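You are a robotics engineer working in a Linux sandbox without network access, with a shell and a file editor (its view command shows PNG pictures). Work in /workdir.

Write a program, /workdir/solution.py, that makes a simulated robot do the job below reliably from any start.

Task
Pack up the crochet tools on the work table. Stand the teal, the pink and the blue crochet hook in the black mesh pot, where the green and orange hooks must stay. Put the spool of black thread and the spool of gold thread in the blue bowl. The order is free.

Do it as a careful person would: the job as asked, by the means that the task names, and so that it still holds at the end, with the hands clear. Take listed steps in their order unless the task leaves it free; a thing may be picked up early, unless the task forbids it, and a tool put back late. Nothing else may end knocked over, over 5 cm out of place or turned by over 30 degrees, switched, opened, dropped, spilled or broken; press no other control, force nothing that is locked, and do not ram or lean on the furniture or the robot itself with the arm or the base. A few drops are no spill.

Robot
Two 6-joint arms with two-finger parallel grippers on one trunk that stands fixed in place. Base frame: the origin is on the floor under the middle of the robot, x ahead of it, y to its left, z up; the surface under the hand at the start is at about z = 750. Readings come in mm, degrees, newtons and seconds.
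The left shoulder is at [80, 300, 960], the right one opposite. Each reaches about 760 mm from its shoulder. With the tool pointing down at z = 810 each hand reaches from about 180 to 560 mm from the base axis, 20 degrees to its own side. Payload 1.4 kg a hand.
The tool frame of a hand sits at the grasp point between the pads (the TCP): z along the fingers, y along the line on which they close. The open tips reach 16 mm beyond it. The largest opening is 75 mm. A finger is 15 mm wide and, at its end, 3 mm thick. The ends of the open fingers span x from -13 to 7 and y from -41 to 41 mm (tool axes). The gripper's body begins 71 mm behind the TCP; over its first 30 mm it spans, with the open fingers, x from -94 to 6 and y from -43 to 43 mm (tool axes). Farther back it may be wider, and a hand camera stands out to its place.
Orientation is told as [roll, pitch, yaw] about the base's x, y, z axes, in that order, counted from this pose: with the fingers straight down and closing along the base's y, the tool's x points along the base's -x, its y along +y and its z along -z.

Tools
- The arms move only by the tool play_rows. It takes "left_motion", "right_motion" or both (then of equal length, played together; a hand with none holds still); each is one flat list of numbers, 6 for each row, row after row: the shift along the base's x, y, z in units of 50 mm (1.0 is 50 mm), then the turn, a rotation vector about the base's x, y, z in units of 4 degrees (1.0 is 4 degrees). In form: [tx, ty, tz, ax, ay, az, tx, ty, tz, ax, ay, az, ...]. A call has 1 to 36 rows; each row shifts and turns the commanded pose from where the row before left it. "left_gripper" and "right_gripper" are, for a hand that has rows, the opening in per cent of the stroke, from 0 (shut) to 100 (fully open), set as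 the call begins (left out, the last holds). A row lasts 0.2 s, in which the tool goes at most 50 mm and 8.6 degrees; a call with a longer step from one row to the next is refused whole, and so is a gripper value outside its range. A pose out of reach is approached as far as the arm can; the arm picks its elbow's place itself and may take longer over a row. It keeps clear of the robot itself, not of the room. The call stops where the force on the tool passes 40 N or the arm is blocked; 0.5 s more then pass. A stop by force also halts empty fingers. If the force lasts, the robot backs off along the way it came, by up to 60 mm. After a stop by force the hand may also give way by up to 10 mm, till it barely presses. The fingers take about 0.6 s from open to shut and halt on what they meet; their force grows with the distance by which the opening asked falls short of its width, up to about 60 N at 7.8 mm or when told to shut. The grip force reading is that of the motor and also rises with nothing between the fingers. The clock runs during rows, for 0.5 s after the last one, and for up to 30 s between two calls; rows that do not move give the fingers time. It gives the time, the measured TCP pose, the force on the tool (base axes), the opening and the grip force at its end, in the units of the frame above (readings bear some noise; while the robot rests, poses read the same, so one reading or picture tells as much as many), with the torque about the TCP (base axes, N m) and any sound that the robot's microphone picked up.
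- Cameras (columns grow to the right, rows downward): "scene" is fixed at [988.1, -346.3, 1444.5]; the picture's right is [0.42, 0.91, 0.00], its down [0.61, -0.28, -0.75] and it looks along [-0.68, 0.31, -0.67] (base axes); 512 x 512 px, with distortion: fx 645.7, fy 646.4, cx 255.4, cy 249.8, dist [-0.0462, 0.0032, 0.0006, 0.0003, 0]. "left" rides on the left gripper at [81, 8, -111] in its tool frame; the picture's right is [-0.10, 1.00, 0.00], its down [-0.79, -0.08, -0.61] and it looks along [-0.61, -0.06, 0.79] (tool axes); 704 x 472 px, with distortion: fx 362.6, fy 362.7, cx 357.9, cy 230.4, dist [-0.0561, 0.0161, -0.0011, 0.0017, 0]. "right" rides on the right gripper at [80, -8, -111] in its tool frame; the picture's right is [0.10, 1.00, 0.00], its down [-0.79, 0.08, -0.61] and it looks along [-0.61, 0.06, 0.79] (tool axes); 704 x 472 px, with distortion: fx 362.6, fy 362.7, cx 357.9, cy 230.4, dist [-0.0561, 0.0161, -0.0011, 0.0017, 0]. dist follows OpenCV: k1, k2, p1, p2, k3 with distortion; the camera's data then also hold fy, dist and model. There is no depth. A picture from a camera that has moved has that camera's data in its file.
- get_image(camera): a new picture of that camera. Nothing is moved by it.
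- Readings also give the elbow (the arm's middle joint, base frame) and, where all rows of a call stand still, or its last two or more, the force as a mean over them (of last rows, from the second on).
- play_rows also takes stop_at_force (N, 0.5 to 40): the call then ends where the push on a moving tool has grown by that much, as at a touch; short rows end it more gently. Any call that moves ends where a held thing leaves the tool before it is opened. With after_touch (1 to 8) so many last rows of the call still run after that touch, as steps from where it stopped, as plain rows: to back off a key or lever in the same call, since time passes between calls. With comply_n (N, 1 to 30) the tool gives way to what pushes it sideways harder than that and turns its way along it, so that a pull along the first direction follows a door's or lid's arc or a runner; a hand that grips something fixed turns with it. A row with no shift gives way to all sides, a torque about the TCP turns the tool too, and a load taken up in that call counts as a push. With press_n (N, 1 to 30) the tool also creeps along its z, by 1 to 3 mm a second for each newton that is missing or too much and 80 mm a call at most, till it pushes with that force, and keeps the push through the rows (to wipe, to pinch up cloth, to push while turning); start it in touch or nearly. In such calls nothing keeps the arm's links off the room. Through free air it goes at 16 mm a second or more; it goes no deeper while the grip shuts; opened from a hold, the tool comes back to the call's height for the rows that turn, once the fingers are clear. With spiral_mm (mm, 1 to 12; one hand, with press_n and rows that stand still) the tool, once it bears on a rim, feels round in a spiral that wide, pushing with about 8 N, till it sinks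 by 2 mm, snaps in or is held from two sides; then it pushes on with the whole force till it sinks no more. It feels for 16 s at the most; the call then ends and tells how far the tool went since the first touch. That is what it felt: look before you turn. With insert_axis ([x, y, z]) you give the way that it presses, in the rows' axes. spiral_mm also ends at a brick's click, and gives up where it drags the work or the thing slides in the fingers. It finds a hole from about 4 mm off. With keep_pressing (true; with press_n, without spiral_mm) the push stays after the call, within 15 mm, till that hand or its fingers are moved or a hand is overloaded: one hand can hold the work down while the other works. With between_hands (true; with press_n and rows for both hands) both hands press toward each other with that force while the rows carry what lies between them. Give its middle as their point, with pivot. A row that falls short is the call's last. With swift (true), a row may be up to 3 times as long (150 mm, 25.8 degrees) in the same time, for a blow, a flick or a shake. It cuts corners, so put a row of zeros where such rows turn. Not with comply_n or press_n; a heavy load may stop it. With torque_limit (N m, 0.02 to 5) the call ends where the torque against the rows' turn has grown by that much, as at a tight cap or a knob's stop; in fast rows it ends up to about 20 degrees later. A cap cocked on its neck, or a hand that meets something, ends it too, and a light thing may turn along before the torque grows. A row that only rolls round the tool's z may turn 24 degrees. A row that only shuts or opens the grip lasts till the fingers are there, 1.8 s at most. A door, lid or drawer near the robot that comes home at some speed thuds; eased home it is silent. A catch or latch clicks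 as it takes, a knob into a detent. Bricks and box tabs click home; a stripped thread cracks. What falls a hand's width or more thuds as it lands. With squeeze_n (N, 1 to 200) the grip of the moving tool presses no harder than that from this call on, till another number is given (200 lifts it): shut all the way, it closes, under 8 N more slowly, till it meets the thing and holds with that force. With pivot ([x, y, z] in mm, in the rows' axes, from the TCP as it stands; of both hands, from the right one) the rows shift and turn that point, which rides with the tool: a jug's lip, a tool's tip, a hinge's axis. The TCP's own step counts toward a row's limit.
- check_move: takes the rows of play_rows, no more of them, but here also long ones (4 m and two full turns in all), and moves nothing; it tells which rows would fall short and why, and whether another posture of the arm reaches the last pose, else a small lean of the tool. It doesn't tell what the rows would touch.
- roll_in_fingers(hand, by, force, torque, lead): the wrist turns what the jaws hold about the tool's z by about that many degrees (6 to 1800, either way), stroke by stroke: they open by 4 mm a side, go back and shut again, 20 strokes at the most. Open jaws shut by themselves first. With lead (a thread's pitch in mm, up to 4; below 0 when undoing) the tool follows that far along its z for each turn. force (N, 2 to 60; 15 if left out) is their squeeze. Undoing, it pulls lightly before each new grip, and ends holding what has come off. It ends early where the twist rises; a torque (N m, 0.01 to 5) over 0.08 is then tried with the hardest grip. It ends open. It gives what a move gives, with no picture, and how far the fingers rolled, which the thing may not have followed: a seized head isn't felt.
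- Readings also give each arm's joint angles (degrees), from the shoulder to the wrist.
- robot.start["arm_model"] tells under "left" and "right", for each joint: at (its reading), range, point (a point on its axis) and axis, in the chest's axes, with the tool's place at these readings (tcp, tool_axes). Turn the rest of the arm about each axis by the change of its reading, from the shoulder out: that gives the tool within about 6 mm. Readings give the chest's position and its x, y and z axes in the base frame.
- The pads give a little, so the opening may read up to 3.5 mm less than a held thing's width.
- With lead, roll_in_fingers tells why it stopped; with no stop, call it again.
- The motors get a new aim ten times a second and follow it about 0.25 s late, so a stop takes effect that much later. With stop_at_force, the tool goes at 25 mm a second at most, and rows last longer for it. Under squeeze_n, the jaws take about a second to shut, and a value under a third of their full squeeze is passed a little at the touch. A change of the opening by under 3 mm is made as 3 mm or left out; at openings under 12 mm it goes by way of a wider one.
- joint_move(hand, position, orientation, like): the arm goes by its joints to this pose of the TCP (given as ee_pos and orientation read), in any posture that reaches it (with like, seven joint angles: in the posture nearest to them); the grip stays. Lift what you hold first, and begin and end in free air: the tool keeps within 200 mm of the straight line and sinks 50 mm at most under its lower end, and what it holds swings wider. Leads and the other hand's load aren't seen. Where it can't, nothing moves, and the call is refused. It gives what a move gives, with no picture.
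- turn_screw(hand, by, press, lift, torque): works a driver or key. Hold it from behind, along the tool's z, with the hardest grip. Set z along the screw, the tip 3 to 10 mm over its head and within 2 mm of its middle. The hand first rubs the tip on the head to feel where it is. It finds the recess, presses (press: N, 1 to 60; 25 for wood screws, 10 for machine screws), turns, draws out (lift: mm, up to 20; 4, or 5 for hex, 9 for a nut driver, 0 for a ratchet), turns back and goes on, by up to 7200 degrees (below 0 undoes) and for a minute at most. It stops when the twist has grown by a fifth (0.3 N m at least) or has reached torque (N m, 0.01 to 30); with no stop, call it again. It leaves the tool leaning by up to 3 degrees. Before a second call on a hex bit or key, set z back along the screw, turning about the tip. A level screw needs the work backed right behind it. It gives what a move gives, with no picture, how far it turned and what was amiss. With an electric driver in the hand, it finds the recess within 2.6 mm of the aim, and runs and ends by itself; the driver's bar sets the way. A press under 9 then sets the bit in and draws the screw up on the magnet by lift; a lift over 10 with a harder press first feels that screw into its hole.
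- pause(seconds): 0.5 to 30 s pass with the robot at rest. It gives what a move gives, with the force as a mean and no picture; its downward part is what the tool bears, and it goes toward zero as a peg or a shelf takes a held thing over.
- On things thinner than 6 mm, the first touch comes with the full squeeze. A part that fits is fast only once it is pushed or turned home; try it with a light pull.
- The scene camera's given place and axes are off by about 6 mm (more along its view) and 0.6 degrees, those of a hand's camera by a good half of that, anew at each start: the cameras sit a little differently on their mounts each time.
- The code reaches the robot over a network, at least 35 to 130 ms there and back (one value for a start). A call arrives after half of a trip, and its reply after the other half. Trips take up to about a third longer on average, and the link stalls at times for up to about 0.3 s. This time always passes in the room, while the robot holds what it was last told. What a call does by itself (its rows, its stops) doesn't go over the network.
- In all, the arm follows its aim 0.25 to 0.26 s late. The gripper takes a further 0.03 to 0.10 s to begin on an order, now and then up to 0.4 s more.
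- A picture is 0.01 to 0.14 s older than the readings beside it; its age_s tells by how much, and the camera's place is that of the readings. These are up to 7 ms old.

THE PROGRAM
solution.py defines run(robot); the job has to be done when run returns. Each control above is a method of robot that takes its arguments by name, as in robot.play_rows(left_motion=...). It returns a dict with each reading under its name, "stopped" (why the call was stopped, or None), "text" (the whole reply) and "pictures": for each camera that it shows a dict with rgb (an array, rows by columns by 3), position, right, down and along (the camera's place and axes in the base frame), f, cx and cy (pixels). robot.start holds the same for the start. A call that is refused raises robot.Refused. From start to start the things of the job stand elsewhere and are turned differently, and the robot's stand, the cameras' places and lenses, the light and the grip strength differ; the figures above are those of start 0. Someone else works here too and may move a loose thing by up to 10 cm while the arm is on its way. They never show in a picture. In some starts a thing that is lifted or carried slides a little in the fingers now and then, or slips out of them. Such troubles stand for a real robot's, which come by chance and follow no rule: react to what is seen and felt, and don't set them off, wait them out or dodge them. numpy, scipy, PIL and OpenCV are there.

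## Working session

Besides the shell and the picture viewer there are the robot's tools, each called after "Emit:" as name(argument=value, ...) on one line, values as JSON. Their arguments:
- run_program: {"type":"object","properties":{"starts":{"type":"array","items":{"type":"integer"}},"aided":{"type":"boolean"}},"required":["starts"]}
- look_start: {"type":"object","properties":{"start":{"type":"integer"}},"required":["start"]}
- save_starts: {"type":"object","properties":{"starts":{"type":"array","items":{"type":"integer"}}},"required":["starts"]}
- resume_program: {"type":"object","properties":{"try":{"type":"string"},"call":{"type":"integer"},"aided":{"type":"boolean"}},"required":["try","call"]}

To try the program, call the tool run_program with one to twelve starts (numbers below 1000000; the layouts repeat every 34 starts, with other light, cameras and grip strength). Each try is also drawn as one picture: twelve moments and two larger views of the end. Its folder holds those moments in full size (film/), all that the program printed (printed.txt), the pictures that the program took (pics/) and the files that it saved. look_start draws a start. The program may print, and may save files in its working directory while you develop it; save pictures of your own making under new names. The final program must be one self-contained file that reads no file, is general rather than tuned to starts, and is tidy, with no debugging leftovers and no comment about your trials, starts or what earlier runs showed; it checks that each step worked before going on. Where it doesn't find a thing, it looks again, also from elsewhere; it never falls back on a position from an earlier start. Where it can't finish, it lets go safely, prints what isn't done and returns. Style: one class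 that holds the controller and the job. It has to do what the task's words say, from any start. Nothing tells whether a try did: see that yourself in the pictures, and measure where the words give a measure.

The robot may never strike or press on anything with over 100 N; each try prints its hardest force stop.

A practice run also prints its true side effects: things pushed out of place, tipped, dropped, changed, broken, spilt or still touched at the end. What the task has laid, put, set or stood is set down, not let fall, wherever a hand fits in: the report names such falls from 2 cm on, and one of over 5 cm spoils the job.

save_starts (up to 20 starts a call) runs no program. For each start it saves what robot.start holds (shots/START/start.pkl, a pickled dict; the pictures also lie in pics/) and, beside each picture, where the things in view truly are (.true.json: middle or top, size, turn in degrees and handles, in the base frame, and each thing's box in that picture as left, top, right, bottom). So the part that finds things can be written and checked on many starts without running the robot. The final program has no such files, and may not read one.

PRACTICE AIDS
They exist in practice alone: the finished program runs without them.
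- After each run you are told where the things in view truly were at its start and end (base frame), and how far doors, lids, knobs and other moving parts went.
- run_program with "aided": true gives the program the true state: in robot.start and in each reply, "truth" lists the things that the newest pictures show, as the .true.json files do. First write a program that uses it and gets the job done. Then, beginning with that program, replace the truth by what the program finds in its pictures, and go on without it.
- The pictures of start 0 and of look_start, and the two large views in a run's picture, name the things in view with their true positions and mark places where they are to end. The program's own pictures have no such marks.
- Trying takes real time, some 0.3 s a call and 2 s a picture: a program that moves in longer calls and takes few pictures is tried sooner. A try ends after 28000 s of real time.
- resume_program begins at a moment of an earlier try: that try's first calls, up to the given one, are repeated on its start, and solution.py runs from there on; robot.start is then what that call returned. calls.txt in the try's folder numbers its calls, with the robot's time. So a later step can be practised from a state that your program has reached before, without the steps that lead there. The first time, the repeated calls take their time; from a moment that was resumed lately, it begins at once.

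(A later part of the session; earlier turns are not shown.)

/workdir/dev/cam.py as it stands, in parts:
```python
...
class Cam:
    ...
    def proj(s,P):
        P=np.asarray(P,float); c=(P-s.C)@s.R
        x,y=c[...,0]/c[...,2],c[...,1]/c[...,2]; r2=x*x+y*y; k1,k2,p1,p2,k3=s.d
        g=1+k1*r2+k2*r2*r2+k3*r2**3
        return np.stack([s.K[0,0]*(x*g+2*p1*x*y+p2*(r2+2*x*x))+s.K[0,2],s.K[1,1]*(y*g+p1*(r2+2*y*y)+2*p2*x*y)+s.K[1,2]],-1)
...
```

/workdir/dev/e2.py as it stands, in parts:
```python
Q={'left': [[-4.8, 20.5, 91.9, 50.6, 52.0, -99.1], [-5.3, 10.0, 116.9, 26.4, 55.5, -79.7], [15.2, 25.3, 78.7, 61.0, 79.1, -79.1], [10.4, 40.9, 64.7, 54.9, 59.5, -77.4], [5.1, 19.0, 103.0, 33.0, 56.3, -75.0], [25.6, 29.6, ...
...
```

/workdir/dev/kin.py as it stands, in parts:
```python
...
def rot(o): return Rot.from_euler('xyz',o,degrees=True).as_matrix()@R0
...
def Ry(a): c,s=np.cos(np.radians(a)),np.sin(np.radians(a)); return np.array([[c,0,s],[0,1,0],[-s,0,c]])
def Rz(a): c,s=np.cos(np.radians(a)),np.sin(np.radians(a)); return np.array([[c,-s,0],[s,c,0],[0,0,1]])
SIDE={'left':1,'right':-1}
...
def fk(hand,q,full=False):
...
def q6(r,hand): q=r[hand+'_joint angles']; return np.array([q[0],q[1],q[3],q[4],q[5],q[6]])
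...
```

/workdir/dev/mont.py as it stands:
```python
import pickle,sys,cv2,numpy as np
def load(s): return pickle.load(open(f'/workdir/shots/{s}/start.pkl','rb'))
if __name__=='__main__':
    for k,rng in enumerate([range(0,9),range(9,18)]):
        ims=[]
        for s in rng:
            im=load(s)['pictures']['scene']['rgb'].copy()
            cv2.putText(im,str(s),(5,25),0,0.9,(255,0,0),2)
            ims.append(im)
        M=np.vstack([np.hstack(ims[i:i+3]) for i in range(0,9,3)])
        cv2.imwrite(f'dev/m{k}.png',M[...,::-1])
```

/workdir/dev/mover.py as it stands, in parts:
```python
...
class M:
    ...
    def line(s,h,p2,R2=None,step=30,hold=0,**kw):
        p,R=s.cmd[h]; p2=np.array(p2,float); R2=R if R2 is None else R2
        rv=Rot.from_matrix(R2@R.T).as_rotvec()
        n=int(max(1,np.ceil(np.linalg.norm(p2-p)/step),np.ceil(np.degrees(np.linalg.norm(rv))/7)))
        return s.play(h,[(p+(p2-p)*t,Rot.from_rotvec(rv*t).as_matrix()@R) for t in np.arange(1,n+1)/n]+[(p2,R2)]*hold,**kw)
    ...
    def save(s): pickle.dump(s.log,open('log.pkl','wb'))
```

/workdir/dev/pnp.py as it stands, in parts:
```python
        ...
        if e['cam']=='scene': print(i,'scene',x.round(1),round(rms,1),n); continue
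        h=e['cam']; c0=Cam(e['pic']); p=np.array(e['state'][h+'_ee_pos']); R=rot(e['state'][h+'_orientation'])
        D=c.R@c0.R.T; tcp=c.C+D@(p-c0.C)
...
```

View /workdir/dev/o.png

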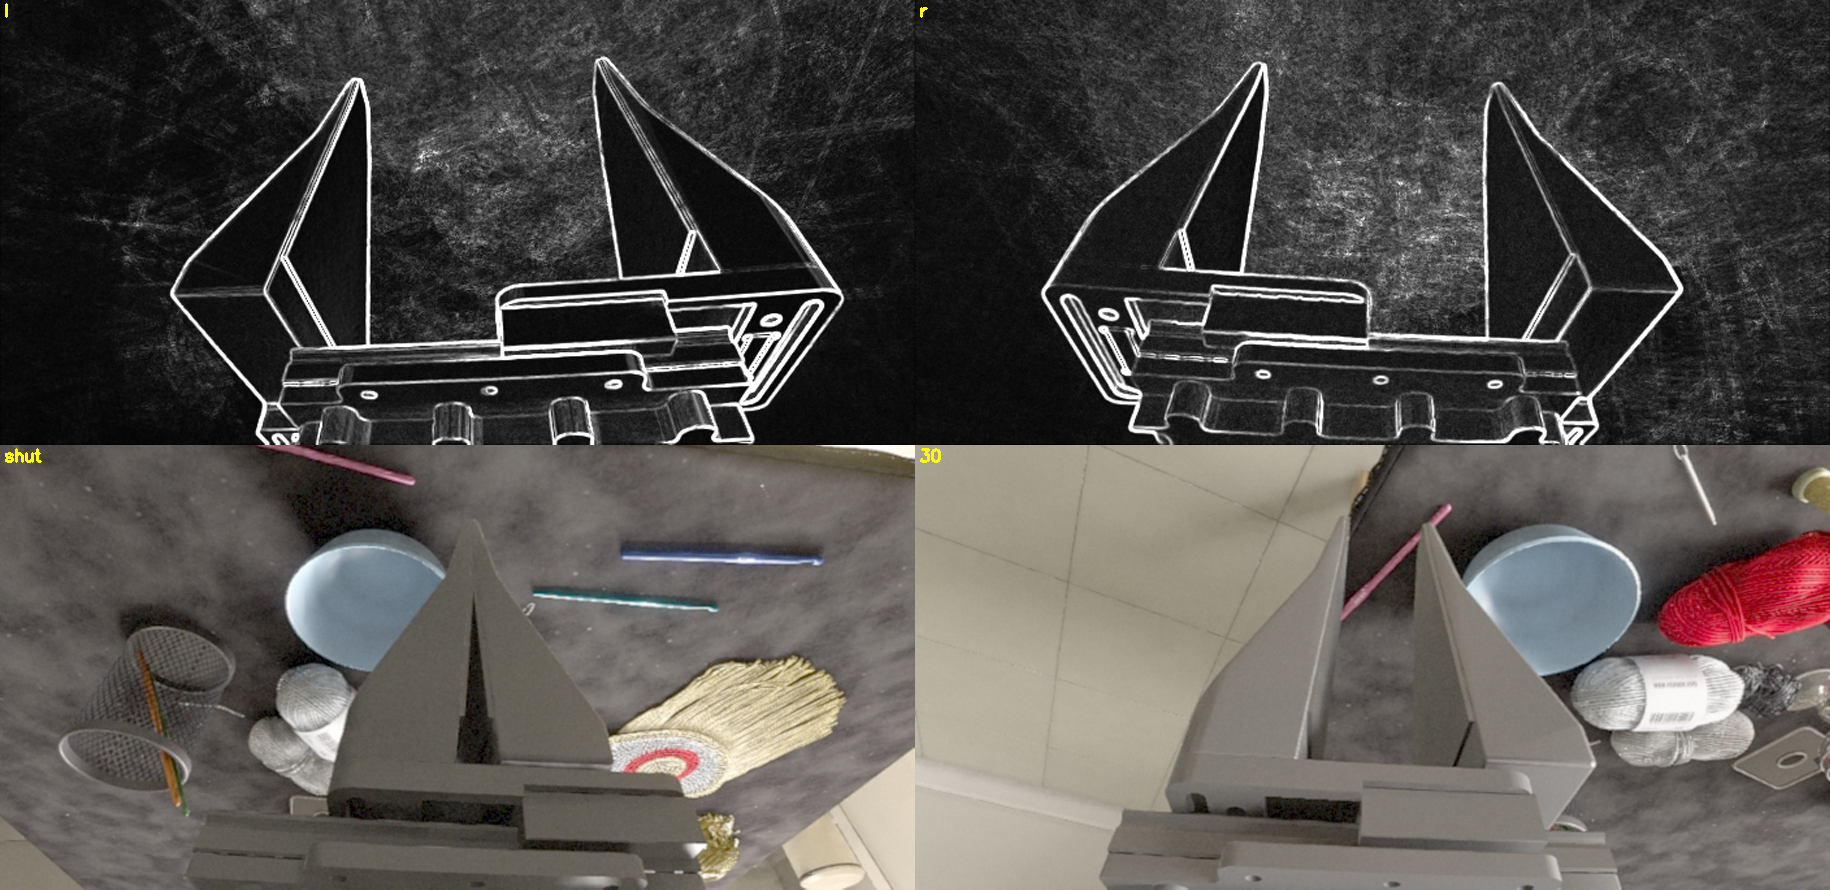

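```bash
cd /workdir && cat > /tmp/t.py <<'E'
import sys,pickle; sys.path.insert(0,'/workdir/dev')
from kin import *; from cam import *; from sheet import sheet
from mont import load
L=pickle.load(open('/workdir/runs/005_start2/log.pkl','rb'))
def grad(rgb):
    g=np.log(rgb.astype(np.float32).mean(2)+10); g=cv2.GaussianBlur(g,(0,0),0.7)
    return np.hypot(cv2.Sobel(g,cv2.CV_32F,1,0),cv2.Sobel(g,cv2.CV_32F,0,1))
tips={'left':[(275,191),(463,175)],'right':[(265,179),(448,194)]}
for h in ['left','right']:
    m=np.median([grad(e['pic']['rgb']) for e in L if e['cam']==h],0).astype(np.float32); m=np.minimum(m,0.6)
    S=[]
    for s in range(40):
        g=np.minimum(grad(load(s)['pictures'][h]['rgb']),0.3); o=[]
        for u,v in tips[h]:
            T=m[v-8:v+90,u-50:u+50]; r=cv2.matchTemplate(g[v-8-30:v+90+30,u-80:u+80],T,cv2.TM_CCOEFF_NORMED)
            y,x=np.unravel_index(r.argmax(),r.shape); o+=[x-30,y-30,r.max()]
        S.append(o)
    S=np.array(S); print(h,'mean',S.mean(0).round(2),'std',S.std(0).round(2),'sep std',(S[:,3]-S[:,0]).std(),'tilt std',(S[:,4]-S[:,1]).std(), 'max',np.abs(S).max(0))
    st=load(2); c=Cam(st['pictures'][h]); p=np.array(st[h+'_ee_pos']); R=rot(st[h+'_orientation'])
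    print(' nominal tips',c.proj(p+np.array([[6,-39,16],[6,39,16]])@R.T).round(1))
    np.save(f'/workdir/dev/edge_{h}.npy',m)
    if h=='left':
        ims=[]
        for u,v in tips[h]:
            z=cv2.resize((m[v-15:v+135,u-75:u+75]*400).astype(np.uint8),None,fx=6,fy=6,interpolation=cv2.INTER_CUBIC); z=np.dstack([z]*3)
            for a in range(0,150,15):
                cv2.line(z,(a*6+3,0),(a*6+3,900),(0,120,0),1); cv2.putText(z,str(u-75+a),(a*6+5,890),0,.45,(255,255,0))
                cv2.line(z,(0,a*6+3),(900,a*6+3),(0,120,0),1); cv2.putText(z,str(v-15+a),(0,a*6+16),0,.45,(255,255,0))
            ims.append(z)
        cv2.imwrite('/workdir/dev/o.png',np.hstack(ims)[...,::-1])
E
python3 /tmp/t.py
```

```text
left mean [-10.1    1.3    0.49  -5.78   5.32   0.34] std [4.92 6.   0.05 6.87 9.13 0.11] sep std 7.271132992869819 tilt std 6.29081671963188 max [21.         16.          0.57619405 25.         30.          0.57377779]
 nominal tips [[261.9 192.7]
 [452.8 176.1]]
right mean [-3.6  -2.68  0.51  5.08  0.4   0.42] std [6.25 6.41 0.05 6.16 8.15 0.11] sep std 5.654146708390223 tilt std 8.741817602764312 max [15.         17.          0.60196751 17.         29.          0.5776931 ]
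 nominal tips [[261.5 175.8]
 [452.2 191.6]]
```

View /workdir/dev/o.png

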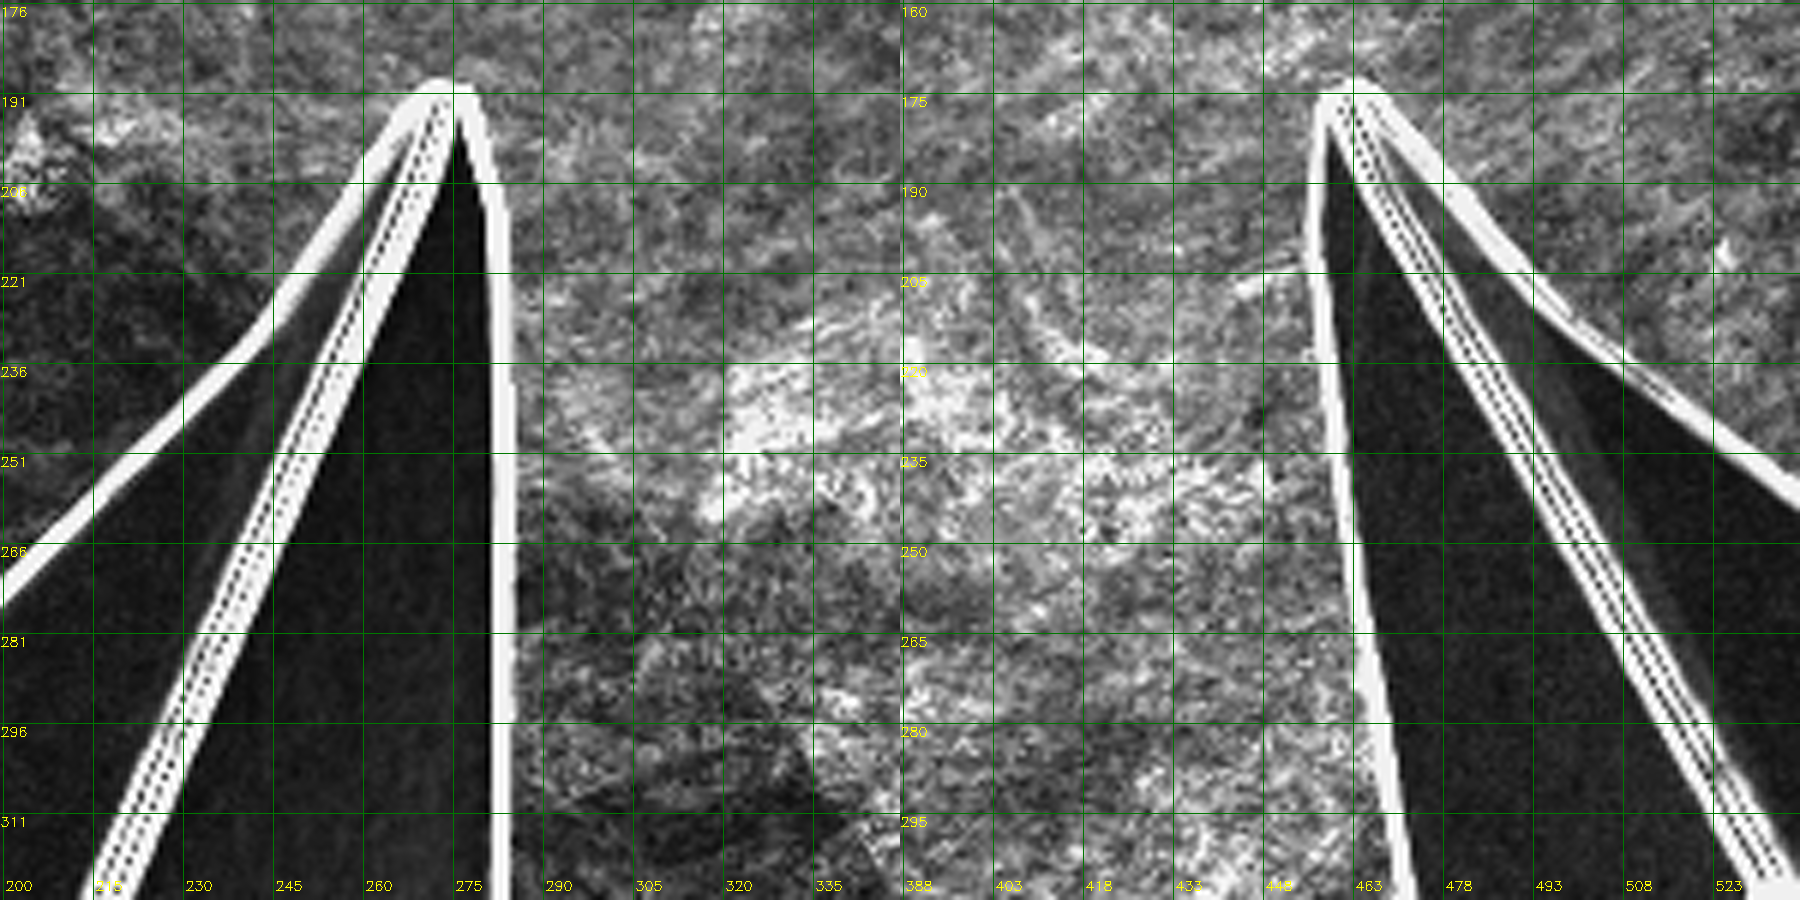

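```bash
cd /workdir && cat > /tmp/t.py <<'E'
import sys,pickle; sys.path.insert(0,'/workdir/dev')
from kin import *; from cam import *; from sheet import sheet
from mont import load
from scipy.optimize import least_squares
ms={}
for h in SIDE:
    C=[];A=[]
    for s in range(40):
        st=load(s); c=Cam(st['pictures'][h]); q=np.array(st['arm_model'][h]['at'])[[0,1,3,4,5,6]]; p,R=fk(h,q)
        C.append(R.T@(c.C-p)); A.append(R.T@c.R)
    print(h,np.mean(C,0).round(2),np.std(C,0).round(2),np.mean(A,0).round(4).tolist())
    u,_,v=np.linalg.svd(np.mean(A,0)); ms[h]=(np.mean(C,0),u@v)
c.C,c.R=ms['left']; C0=c.C.copy()
def res(x):
    c.C=C0+x; return (c.proj([[6,-39,16],[6,39,16]])-[[273.5,190.5],[463,175]]).ravel()
r=least_squares(res,np.zeros(3)); print(r.x,res(r.x))
def onx(uv,x=6): d=c.ray(np.array(uv,float)); return (c.C+d*((x-c.C[0])/d[:,0])[:,None]).round(1)
def ony(uv,y): d=c.ray(np.array(uv,float)); return (c.C+d*((y-c.C[1])/d[:,1])[:,None]).round(1)
print(onx([(269,192),(259,205),(245,226),(238,235),(220,251.5),(200,270),(144,334),(134,355),(204,354),(218,328)]))
print(onx([(468,177),(481,193),(498,211),(510,221),(538,243),(586,280),(648,358),(553,337),(534,307)]))
print(ony([(278,193),(281,206),(282.5,221),(283,251),(283,311),(283,395)],-np.array([37.5,37.5,38,38.7,40,41])))
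print(ony([(458,177),(456,195),(458,220),(462,250),(471,305),(478,343)],np.array([37.5,37.5,38,38.7,40,41])))
print(onx([(383,355),(515,348),(224,398),(383,395),(205,440)]))
E
python3 /tmp/t.py
```

```text
left [  80.44    7.83 -111.4 ] [0.2  0.25 0.11] [[-0.0973, -0.787, -0.6093], [0.9953, -0.0769, -0.0596], [0.0, -0.6122, 0.7907]]
right [  80.46   -7.96 -111.74] [0.4  0.36 0.17] [[0.0976, -0.787, -0.6092], [0.9952, 0.0772, 0.0597], [0.0, -0.6122, 0.7907]]
[ 0.8700144  -4.10414951 -1.71373768] [ 0.02764904  0.3131638  -0.02489135 -0.30374288]
[[  6.  -40.8  15.4]
 [  6.  -43.    6. ]
 [  6.  -45.3  -7.5]
 [  6.  -46.6 -12.7]
 [  6.  -50.7 -21.2]
 [  6.  -54.8 -29.8]
 [  6.  -62.3 -54.2]
 [  6.  -61.9 -60.8]
 [  6.  -42.6 -61.3]
 [  6.  -41.3 -53.4]]
[[  6.   40.5  13.9]
 [  6.   42.4   1.5]
 [  6.   45.  -10.6]
 [  6.   47.1 -16.7]
 [  6.   51.7 -28.7]
 [  6.   58.4 -45.2]
 [  6.   60.4 -69.4]
 [  6.   42.5 -62.2]
 [  6.   41.4 -53. ]]
[[  4.5 -37.5  16.4]
 [ -1.6 -37.5  15.7]
 [ -8.1 -38.   13.8]
 [-18.2 -38.7   5.5]
 [-36.5 -40.  -12.4]
 [-58.6 -41.  -38.4]]
[[  4.1  37.5  17.7]
 [ -5.3  37.5  18.7]
 [-15.1  38.   13.9]
 [-25.4  38.7   5.7]
 [-41.7  40.  -11.4]
 [-51.7  41.  -23.6]]
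[[  6.    2.3 -64.1]
 [  6.   32.8 -64.4]
 [  6.  -33.9 -73.1]
 [  6.    1.8 -73.9]
 [  6.  -35.4 -82.1]]
```

```bash
cd /workdir && cat > dev/loc.py <<'E'
import sys,pickle,json,time; sys.path.insert(0,'/workdir/dev')
from kin import *; from cam import *
from scipy.optimize import least_squares
RES=1.5; X0,Y0=950,500; NX,NY=420,660
GY,GX=np.meshgrid(Y0-RES*np.arange(NY),X0-RES*np.arange(NX)); GRID=np.stack([GX,GY,GX*0+750],-1)
def w2g(P): return np.stack([(Y0-P[...,1])/RES,(X0-P[...,0])/RES],-1)
def g2w(g): return np.stack([X0-g[...,1]*RES,Y0-g[...,0]*RES,g[...,0]*0+750],-1)
FINGER=np.array([(7,0,17),(7,3.5,16),(7,10,-14),(7,25,-54),(7,25,-72),(7,2,-72),(-6,0,17),(-13,0,13),(-60,2,-30),(-94,2,-50),(-94,25,-72)],float)
def hand_mask(c,p,R,w,margin=16):
    m=np.zeros(c.rgb.shape[:2],np.uint8)
    for s in(1,-1):
        P=(FINGER+[0,w/2,0])*[1,s,1]; cv2.fillConvexPoly(m,cv2.convexHull(c.proj(p+P@R.T).astype(np.int32)),1)
    P=np.array([(7,y,z) for y in(-62,0,62) for z in(-63,-100)],float); cv2.fillConvexPoly(m,cv2.convexHull(c.proj(p+P@R.T).astype(np.int32)),1)
    return cv2.dilate(m,np.ones((2*margin+1,)*2,np.uint8))
def prep(c,mask=None):
    f=cv2.GaussianBlur(c.rgb.astype(np.float32),(0,0),0.8); c.g=np.log(f.mean(2)+12)
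    b=cv2.GaussianBlur(f,(0,0),1.2); sat=(b.max(2)-b.min(2))/(b.max(2)+25)
    ok=(sat<0.22)&(b.mean(2)<115)
    if mask is not None: ok&=mask==0
    c.ok=cv2.erode(ok.astype(np.uint8),np.ones((5,5),np.uint8))
def top(c):
    loc=(GRID-c.C)@c.R; uv=c.proj(GRID).astype(np.float32); uv[(loc[...,2]<1)|(np.hypot(loc[...,0],loc[...,1])>1.4*loc[...,2])]=-10
    d=GRID-c.C; rng=np.linalg.norm(d,axis=-1); foot=rng*rng/(c.C[2]-750)/c.K[0,0]
    ok=(cv2.remap(c.ok,uv[...,0],uv[...,1],cv2.INTER_NEAREST)>0)&(foot<3.5)
    g=cv2.remap(c.g,uv[...,0],uv[...,1],cv2.INTER_LINEAR); w=ok.astype(np.float32)
    B=lambda s: cv2.GaussianBlur(g*w,(0,0),s)/(cv2.GaussianBlur(w,(0,0),s)+1e-4)
    f=(B(1.2)-B(7))*w; f=np.clip(f,-0.12,0.12)
    c.top,c.tok=f,w
def match(a,b,rad,half=16,step=14,thr=0.5):
    out=[]
    ca=cv2.blur(a.tok*b.tok,(2*half+1,)*2)
    for v in range(half+rad,NX-half-rad-1,step):
        for u in range(half+rad,NY-half-rad-1,step):
            if ca[v,u]<0.75: continue
            r=cv2.matchTemplate(b.top[v-half-rad:v+half+rad+1,u-half-rad:u+half+rad+1],a.top[v-half:v+half+1,u-half:u+half+1],cv2.TM_CCOEFF_NORMED)
            y,x=np.unravel_index(r.argmax(),r.shape)
            if r[y,x]<thr or not(0<y<2*rad and 0<x<2*rad): continue
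            dx=(r[y,x-1]-r[y,x+1])/(2*(r[y,x-1]+r[y,x+1]-2*r[y,x])-1e-9); dy=(r[y-1,x]-r[y+1,x])/(2*(r[y-1,x]+r[y+1,x]-2*r[y,x])-1e-9)
            out.append((u,v,u+x-rad+dx,v+y-rad+dy,r[y,x]))
    return np.array(out).reshape(-1,5)
def locate(c,refs,rads=(40,12,5)):
    C0,R0_=c.C.copy(),c.R.copy(); x=np.zeros(6); info=[]
    for rad in rads:
        top(c); m=np.vstack([match(c,r,rad) for r in refs])
        if len(m)<8: return None
        H,inl=cv2.findHomography(m[:,:2],m[:,2:4],cv2.RANSAC,2.0 if rad>6 else 1.2)
        if H is None: return None
        info.append((len(m),int(inl.sum()))); m=m[inl.ravel()>0]
        d=g2w(m[:,:2])-c.C; d=d@c.R; P=g2w(m[:,2:4])
        def res(x):
            c.C=C0+x[:3]; c.R=Rot.from_rotvec(x[3:],degrees=True).as_matrix()@R0_
            r=d@c.R.T; Q=c.C+r*((750-c.C[2])/r[:,2])[:,None]
            return np.r_[(Q-P)[:,:2].ravel(),x[:3]/15,x[3:]/5]
        r=least_squares(res,x,loss='soft_l1'); x=r.x; e=res(x)[:-6]
    top(c); sd=np.sqrt(np.diag(np.linalg.inv(r.jac.T@r.jac)))
    return x,info,np.sqrt(np.mean(e**2)),sd
if __name__=='__main__':
    from pnp import fit
    from mont import load
    run=sys.argv[1]; s=int(run.split('start')[1]); L=pickle.load(open(run+'/log.pkl','rb'))
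    sc=Cam(L[0]['pic']); t=fit(load(s)['pictures']['scene'],json.load(open(f'/workdir/shots/{s}/pics/000_scene.true.json'))['things']); sc.C,sc.R=t[0].C,t[0].R
    prep(sc); top(sc); refs=[sc]; out=[]
    cams=[]
    for i,e in enumerate(L[1:],1):
        h=e['cam']; c=Cam(e['pic']); q=q6(e['state'],h); p,R=fk(h,q)
        prep(c,hand_mask(c,p,R,75)); c0=Cam(e['pic']); t0=time.time()
        f=locate(c,refs)
        cams.append((i,h,q,p,R,c,c0,f))
    good=[k[5] for k in cams if k[7] and k[7][1][-1][1]>25]
    for i,h,q,p,R,c,c0,f in cams:
        f=locate(c,[sc]+[g for g in good if g is not c][::2],(6,3))
        if f is None: print(i,'fail'); continue
        D=c.R@c0.R.T; tcp=c.C+D@(p-c0.C); rv=Rot.from_matrix(D).as_rotvec(degrees=True)
        print(i,h[0],q.round().astype(int),'rot',rv.round(1),'tool',(R.T@rv).round(1),'dTCP',(tcp-p).round(1),f[1][-1],round(f[2],2))
        out.append((h,q,c.C,c.R,c0.C,c0.R,f[1][-1][1],i))
    pickle.dump(out,open(f'/workdir/dev/poses_{s}.pkl','wb'))
E
time python3 dev/loc.py runs/005_start2
```

```text
1 l [ 0 25 75 80 90  0] rot [-2.  -0.3 -3.3] tool [ 1.9 -0.4  3.3] dTCP [-0.4 -0.3  3.6] (465, 403) 0.54
2 l [ -5  21  92  51  53 -98] rot [-0.7 -2.2 -2.9] tool [-0.4 -1.6  3.3] dTCP [-2.2  3.3  3.5] (384, 343) 0.52
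3 l [ -5  11 116  27  55 -80] rot [-0.1 -2.2 -3.1] tool [ 0.  -1.6  3.4] dTCP [-4.8  2.8  4.3] (491, 461) 0.44
4 l [ 15  24  80  60  79 -80] rot [-0.9 -0.8 -3.3] tool [-0.1 -1.6  3.1] dTCP [-3.   2.9  3. ] (501, 414) 0.52
5 l [ 10  40  65  55  60 -78] rot [-1.2 -1.8 -3.2] tool [-0.  -1.9  3.3] dTCP [-2.9  3.7  1.4] (317, 266) 0.62
6 l [  5  20 103  33  56 -75] rot [-0.5 -2.  -3.2] tool [ 0.2 -1.6  3.4] dTCP [-3.3  3.2  3. ] (370, 328) 0.58
7 l [ 25  29  82  47 101 -59] rot [-0.1  0.5 -3.4] tool [ 0.7 -1.5  3.1] dTCP [-4.   2.6  0.6] (582, 535) 0.43
8 l [ 30  17  91  58 109 -52] rot [-0.4  1.3 -3.2] tool [ 1.  -1.4  3. ] dTCP [-4.6  1.7  1.4] (565, 538) 0.46
9 l [  0  -2 117  50  68 -36] rot [-0.8 -1.8 -3.3] tool [ 1.  -1.3  3.5] dTCP [-3.7  0.2  4.3] (369, 333) 0.52
10 l [ 18  14 100  41 100 -36] rot [ 0.   0.4 -3.5] tool [ 1.2 -1.1  3.1] dTCP [-5.7  1.4  2.4] (525, 485) 0.45
11 l [ 12  22  88  55  61 -18] rot [-0.8 -2.  -2.9] tool [ 0.9 -0.8  3.4] dTCP [-4.7  0.7  5.6] (774, 694) 0.51
12 l [ 43  28  73  72 113  -8] rot [ 0.1  1.6 -2.9] tool [ 1.3 -0.1  3.1] dTCP [-5.1 -0.7  1.3] (465, 435) 0.45
13 l [27 16 91 61 93 12] rot [-0.5  0.2 -3.5] tool [1.2 0.1 3.3] dTCP [-5.1 -2.3  3.9] (902, 818) 0.51
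14 l [37 23 88 63 96 48] rot [-0.5  0.6 -3.1] tool [0.9 0.7 3. ] dTCP [-3.6 -1.3  3.7] (1067, 950) 0.53
15 l [ 37  29  83  57 105 104] rot [ 0.3  1.2 -3.2] tool [-0.5  1.   3.2] dTCP [-4.1 -3.6  3.2] (405, 370) 0.5
16 l [ 0 26 74 81 90  0] rot [-1.8 -0.4 -3.4] tool [ 1.7 -0.5  3.4] dTCP [-0.8 -1.9  4. ] (486, 447) 0.49
17 r [ 0 25 75 80 90  0] rot [-0.3  3.3 -0.9] tool [0.3 3.3 0.9] dTCP [-5.1  0.2  4.9] (977, 867) 0.46
18 r [ 19  30  75  59  97 -86] rot [-2.   3.2 -1.3] tool [-3.7  1.4  0.6] dTCP [ -2.6 -10.2   0.1] (358, 307) 0.47
19 r [ 33  24  82  62 108 -69] rot [-2.8  2.4 -1.2] tool [-2.9  2.5 -0.2] dTCP [ -1.5 -11.7   1.9] (468, 369) 0.57
20 r [  3  17  87  56  74 -60] rot [-0.6  4.1 -1. ] tool [-2.9  2.5  1.9] dTCP [-7.1 -7.6 -3.7] (605, 484) 0.58
21 r [  3  -4 108  52  82 -42] rot [-0.6  3.9 -1.3] tool [-1.9  3.4  1.6] dTCP [-8.3 -5.  -3.6] (817, 764) 0.49
22 r [ 16   0 107  58  80 -20] rot [-1.5  3.5 -1.1] tool [-0.5  3.6  1.6] dTCP [ -5.8 -10.    0.3] (911, 829) 0.52
23 r [21 26 69 67 92 -1] rot [-1.6  3.3 -1.1] tool [0.5 3.7 0.8] dTCP [-7.  -9.  -0.2] (1027, 906) 0.53
24 r [ 10   5 115  34  82   0] rot [-0.9  3.8 -0.9] tool [0.6 3.7 1.3] dTCP [-7.8 -4.8 -3.5] (830, 767) 0.47
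25 r [ 26  28  78  49 100   3] rot [-1.7  3.2 -1.1] tool [0.8 3.7 0.4] dTCP [ -6.7 -10.2  -2.9] (836, 741) 0.49
26 r [ 39  33  68  65 120  16] rot [-2.4  2.2 -1. ] tool [ 1.6  2.9 -0.9] dTCP [ -4.3 -10.1  -0.3] (780, 675) 0.48
27 r [ 44  36  74  61 118  33] rot [-2.8  2.  -0.9] tool [ 2.5  2.4 -0.8] dTCP [ -1.7 -11.6   1.2] (806, 724) 0.51
28 r [ 39   3 114  30 112  38] rot [-2.3  2.6 -0.6] tool [ 2.5  2.4 -0.9] dTCP [-5.2 -9.2 -7.6] (852, 788) 0.44
29 r [ 28  31  80  62 107  41] rot [-1.9  2.9 -0.7] tool [ 2.5  2.4 -0.4] dTCP [-4.1 -5.5  2.9] (872, 736) 0.55
30 r [ 11   9 114  43  67  62] rot [-1.2  3.7 -0.8] tool [3.2 1.  2.1] dTCP [-2.5 -3.1  0.3] (854, 759) 0.48
31 r [20 31 69 71 81 64] rot [-1.7  3.3 -1.1] tool [3.4 1.  1.6] dTCP [-1.6 -5.9  2.4] (744, 621) 0.51
32 r [ 0 26 73 81 89  0] rot [-0.3  3.3 -0.8] tool [0.3 3.3 0.8] dTCP [-5.3  0.7  4.5] (1010, 900) 0.48
real	0m25.343s
user	0m25.266s
sys	0m1.349s
```

```bash
cd /workdir && (python3 dev/loc.py runs/005_start3 | grep -c fail &  python3 dev/loc.py runs/005_start9 | grep -c fail; wait); cat > dev/fitmodel.py <<'E'
import sys,pickle; sys.path.insert(0,'/workdir/dev')
from kin import *
from scipy.optimize import least_squares
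np.set_printoptions(suppress=True,linewidth=200,precision=2)
def torques(h,q):
    p,R,P=fk(h,q,True); a=Rz(-SIDE[h]*q[0]); 
    m=[(1.4,(P[0]+P[1])/2),(1.0,(P[1]+P[2])/2),(0.5,(P[2]+P[3])/2),(0.4,P[3]),(0.7,p+R@[-40,0,-95])]
    B=a@Ry(q[1]+q[2]+q[3]); ax=[a[:,1]]*3+[-SIDE[h]*B[:,0]]
    t=[sum(np.cross(c-P[j],[0,0,-9.81e-3*w])@ax[j] for w,c in m[j:]) for j in range(4)]
    return np.array([0,t[0],t[1],t[2],t[3],0])
for s in [2,3,9]:
    D=pickle.load(open(f'/workdir/dev/poses_{s}.pkl','rb'))
    for h in SIDE:
        d=[k for k in D if k[0]==h]; Q=np.array([k[1] for k in d]); dq=np.sign(np.diff(Q,axis=0,prepend=Q[:1]*0+[0,27,93,60,90,0])); TQ=[torques(h,q) for q in Q]
        for name,use in [('off+cam',[1,1,0,0,0]),('+sag',[1,1,1,0,0]),('+base',[1,1,1,0,1]),('+lash',[1,1,1,1,1])]:
            sig=np.repeat([3,1,1,1,1],6)*np.repeat(use,6)*np.r_[np.ones(6),3,3,3,.4,.4,.4,np.ones(12),3,3,3,.5,.5,.5]
            def res(z):
                x=z*sig; o=[]
                for k,t,b in zip(d,TQ,dq):
                    p0,R0_=fk(h,k[1]); p,R=fk(h,k[1]+x[:6]+x[12:18]*t+x[18:24]*b)
                    C=p+R@(R0_.T@(k[4]-p0)+x[6:9]); Rc=R@Rot.from_rotvec(x[9:12],degrees=True).as_matrix()@R0_.T@k[5]
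                    B=Rot.from_rotvec(x[27:30],degrees=True).as_matrix(); o0=np.array([60,300*SIDE[h],960]); C=o0+x[24:27]+B@(C-o0); Rc=B@Rc
                    o+=list((k[2]-C)/1.0)+list(Rot.from_matrix(k[3]@Rc.T).as_rotvec(degrees=True)/0.2)
                return np.r_[o,z]
            r=least_squares(res,np.zeros(30)); e=res(r.x)[:-30].reshape(-1,6)*[1,1,1,.2,.2,.2]; x=r.x*sig
            print(s,h,name,'rms',np.sqrt((e**2).mean(0)),'off',x[:6],'cam',x[6:12],*(['sag',x[13:17]] if use[2] else []),*(['base',x[24:]] if use[4] else []),*(['lash',x[18:24]] if use[3] else []))
E
python3 dev/fitmodel.py
```

```text
0
0
2 left off+cam rms [0.93 1.27 0.98 0.19 0.08 0.15] off [-0.45 -0.14  0.43 -0.27 -1.51 -3.46] cam [ 2.24 -3.37 -4.59 -0.01 -0.31  0.19]
2 left +sag rms [0.89 1.23 0.65 0.2  0.11 0.15] off [-0.45 -0.76  0.34 -0.34 -1.55 -3.46] cam [ 2.32 -3.28 -4.4  -0.05 -0.26  0.19] sag [ 0.07  0.01  0.34 -0.02]
2 left +base rms [0.79 0.88 0.55 0.17 0.09 0.16] off [-0.32  0.5  -0.54 -0.71 -1.56 -3.34] cam [ 2.24 -3.69 -2.15 -0.06 -0.19  0.21] sag [0.04 0.14 0.26 0.47] base [-2.32  2.12  4.45 -0.16 -0.49  0.01]
2 left +lash rms [0.6  0.56 0.58 0.14 0.08 0.09] off [-0.42  0.47 -1.07 -0.58 -1.69 -3.47] cam [ 1.98 -3.54 -3.41 -0.09 -0.26  0.2 ] sag [0.06 0.21 0.17 0.83] base [-2.44  1.67  2.99 -0.06 -0.61  0.01] lash [-0.15 -0.07 -0.   -0.01 -0.02  0.11]
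2 right off+cam rms [1.85 2.23 2.28 0.14 0.21 0.17] off [-0.56  1.86 -2.44  4.08  0.65  0.35] cam [ 1.44  0.   -2.07 -0.18  0.17 -0.01]
2 right +sag rms [1.66 2.2  1.4  0.2  0.19 0.18] off [-0.58  2.81 -6.34  4.05  0.59  0.32] cam [ 1.5   0.11 -2.27 -0.11  0.15 -0.01] sag [-0.1   0.7   0.01 -0.74]
2 right +base rms [0.62 0.88 0.68 0.13 0.12 0.15] off [-0.14  0.36 -0.32  3.08  0.6   0.78] cam [ 2.85  0.29 -5.04 -0.15  0.23 -0.01] sag [-0.    0.13  0.48  0.27] base [11.64  0.19 -2.    0.03 -0.53 -0.  ]
2 right +lash rms [0.62 0.84 0.64 0.12 0.13 0.09] off [-0.12  0.36 -0.92  3.22  0.57  0.8 ] cam [ 2.69  0.22 -5.14 -0.14  0.22 -0.  ] sag [0.01 0.21 0.36 0.36] base [11.31  0.07 -2.44  0.01 -0.57 -0.  ] lash [-0.1  -0.04 -0.01 -0.03  0.02 -0.02]
3 left off+cam rms [2.94 3.27 3.52 0.22 0.37 0.2 ] off [ 0.28 -3.69  5.97 -7.04 -1.15  2.03] cam [ 0.05 -0.62 -6.38 -0.19  0.05 -0.01]
3 left +sag rms [2.76 3.35 2.29 0.25 0.39 0.19] off [ 0.31 -6.01  4.39 -6.81 -1.14  2.08] cam [-0.08 -0.37 -5.64 -0.15  0.04 -0.02] sag [ 0.25  0.3  -0.46  1.06]
3 left +base rms [0.64 0.77 0.84 0.12 0.11 0.12] off [-0.59 -1.1  -1.24 -4.48 -1.93  1.43] cam [-1.78  0.    0.9  -0.1  -0.02 -0.03] sag [0.07 0.31 0.15 0.6 ] base [-18.87   1.39  -1.04   0.49  -0.33   0.02]
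3 left +lash rms [0.52 0.74 0.79 0.11 0.11 0.1 ] off [-0.61 -0.76 -0.88 -4.35 -1.86  1.43] cam [-2.   -0.06  0.54 -0.1  -0.04 -0.03] sag [0.05 0.2  0.1  0.72] base [-19.45   1.38  -1.63   0.41  -0.36   0.02] lash [-0.07  0.05  0.01 -0.02 -0.02 -0.06]
3 right off+cam rms [0.63 0.91 1.19 0.13 0.15 0.12] off [ 0.53 -0.4   0.99 -1.1   0.99 -1.47] cam [-0.52 -0.12 -1.99 -0.12 -0.07 -0.02]
3 right +sag rms [0.71 0.96 0.86 0.13 0.1  0.12] off [ 0.55 -0.83  2.89 -1.21  0.99 -1.45] cam [-0.42 -0.2  -1.3  -0.11 -0.06 -0.02] sag [ 0.05 -0.36  0.77  0.2 ]
3 right +base rms [0.55 0.7  0.79 0.09 0.1  0.12] off [ 0.37 -0.14  1.45 -0.68  1.04 -1.64] cam [-0.72 -0.48 -0.95 -0.09 -0.04 -0.01] sag [ 0.04 -0.26  0.77  0.55] base [-2.28  1.02 -1.93  0.23 -0.3   0.01]
3 right +lash rms [0.4  0.5  0.81 0.08 0.1  0.05] off [ 0.38  0.02  0.68 -0.61  1.06 -1.59] cam [-0.92 -0.59 -1.05 -0.09 -0.04 -0.01] sag [ 0.04 -0.15  0.67  0.63] base [-3.03  0.97 -2.    0.27 -0.35  0.01] lash [-0.1  -0.04 -0.03 -0.02 -0.03 -0.1 ]
9 left off+cam rms [2.55 2.56 2.21 0.19 0.17 0.1 ] off [ 0.73  2.98 -4.59  5.32  2.65 -2.61] cam [ 2.41 -0.74  3.86  0.3   0.35  0.06]
9 left +sag rms [2.45 2.55 1.92 0.21 0.23 0.1 ] off [ 0.71  3.58 -3.4   5.15  2.61 -2.64] cam [ 2.61 -0.82  3.81  0.24  0.41  0.07] sag [-0.06 -0.23  0.63 -0.59]
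9 left +base rms [0.87 0.77 0.66 0.14 0.13 0.09] off [ 0.54  0.43 -0.3   3.1   2.62 -2.79] cam [ 4.52  0.17 -1.03  0.29  0.38  0.05] sag [0.04 0.08 0.42 0.15] base [12.86 -6.9   0.37 -0.11 -0.36 -0.02]
9 left +lash rms [0.84 0.72 0.64 0.14 0.13 0.07] off [ 0.49  0.41 -0.71  3.1   2.56 -2.83] cam [ 4.36  0.28 -1.6   0.26  0.35  0.05] sag [0.05 0.14 0.49 0.35] base [12.52 -7.04 -0.1  -0.07 -0.41 -0.01] lash [-0.08 -0.06  0.    0.03 -0.01 -0.01]
9 right off+cam rms [1.18 1.31 0.88 0.17 0.15 0.18] off [-0.59  0.89 -0.98  1.54 -0.3   0.3 ] cam [ 2.7   0.16 -5.56 -0.34 -0.41 -0.01]
9 right +sag rms [1.08 1.29 0.8  0.12 0.15 0.18] off [-0.58  1.06 -1.98  1.52 -0.31  0.29] cam [ 2.77  0.15 -5.1  -0.3  -0.41 -0.01] sag [-0.02  0.16  0.37  0.74]
9 right +base rms [0.62 0.56 0.54 0.08 0.11 0.17] off [-0.12 -0.34  0.71  0.95 -0.32  0.76] cam [ 3.36  0.6  -5.85 -0.32 -0.4  -0.01] sag [ 0.02 -0.07  0.52  0.74] base [ 5.69 -2.19  0.58 -0.18  0.09 -0.  ]
9 right +lash rms [0.5  0.4  0.49 0.07 0.1  0.06] off [-0.1  -0.14 -0.2   1.06 -0.36  0.79] cam [ 3.06  0.4  -5.93 -0.31 -0.39 -0.01] sag [0.03 0.04 0.45 0.8 ] base [ 4.68 -2.46  0.35 -0.2   0.01 -0.  ] lash [-0.16 -0.05  0.01  0.02 -0.05 -0.02]/workdir/dev/loc.py:22: RuntimeWarning: overflow encountered in cast
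  loc=(GRID-c.C)@c.R; uv=c.proj(GRID).astype(np.float32); uv[(loc[...,2]<1)|(np.hypot(loc[...,0],loc[...,1])>1.4*loc[...,2])]=-10
/workdir/dev/loc.py:22: RuntimeWarning: overflow encountered in cast
  loc=(GRID-c.C)@c.R; uv=c.proj(GRID).astype(np.float32); uv[(loc[...,2]<1)|(np.hypot(loc[...,0],loc[...,1])>1.4*loc[...,2])]=-10
```

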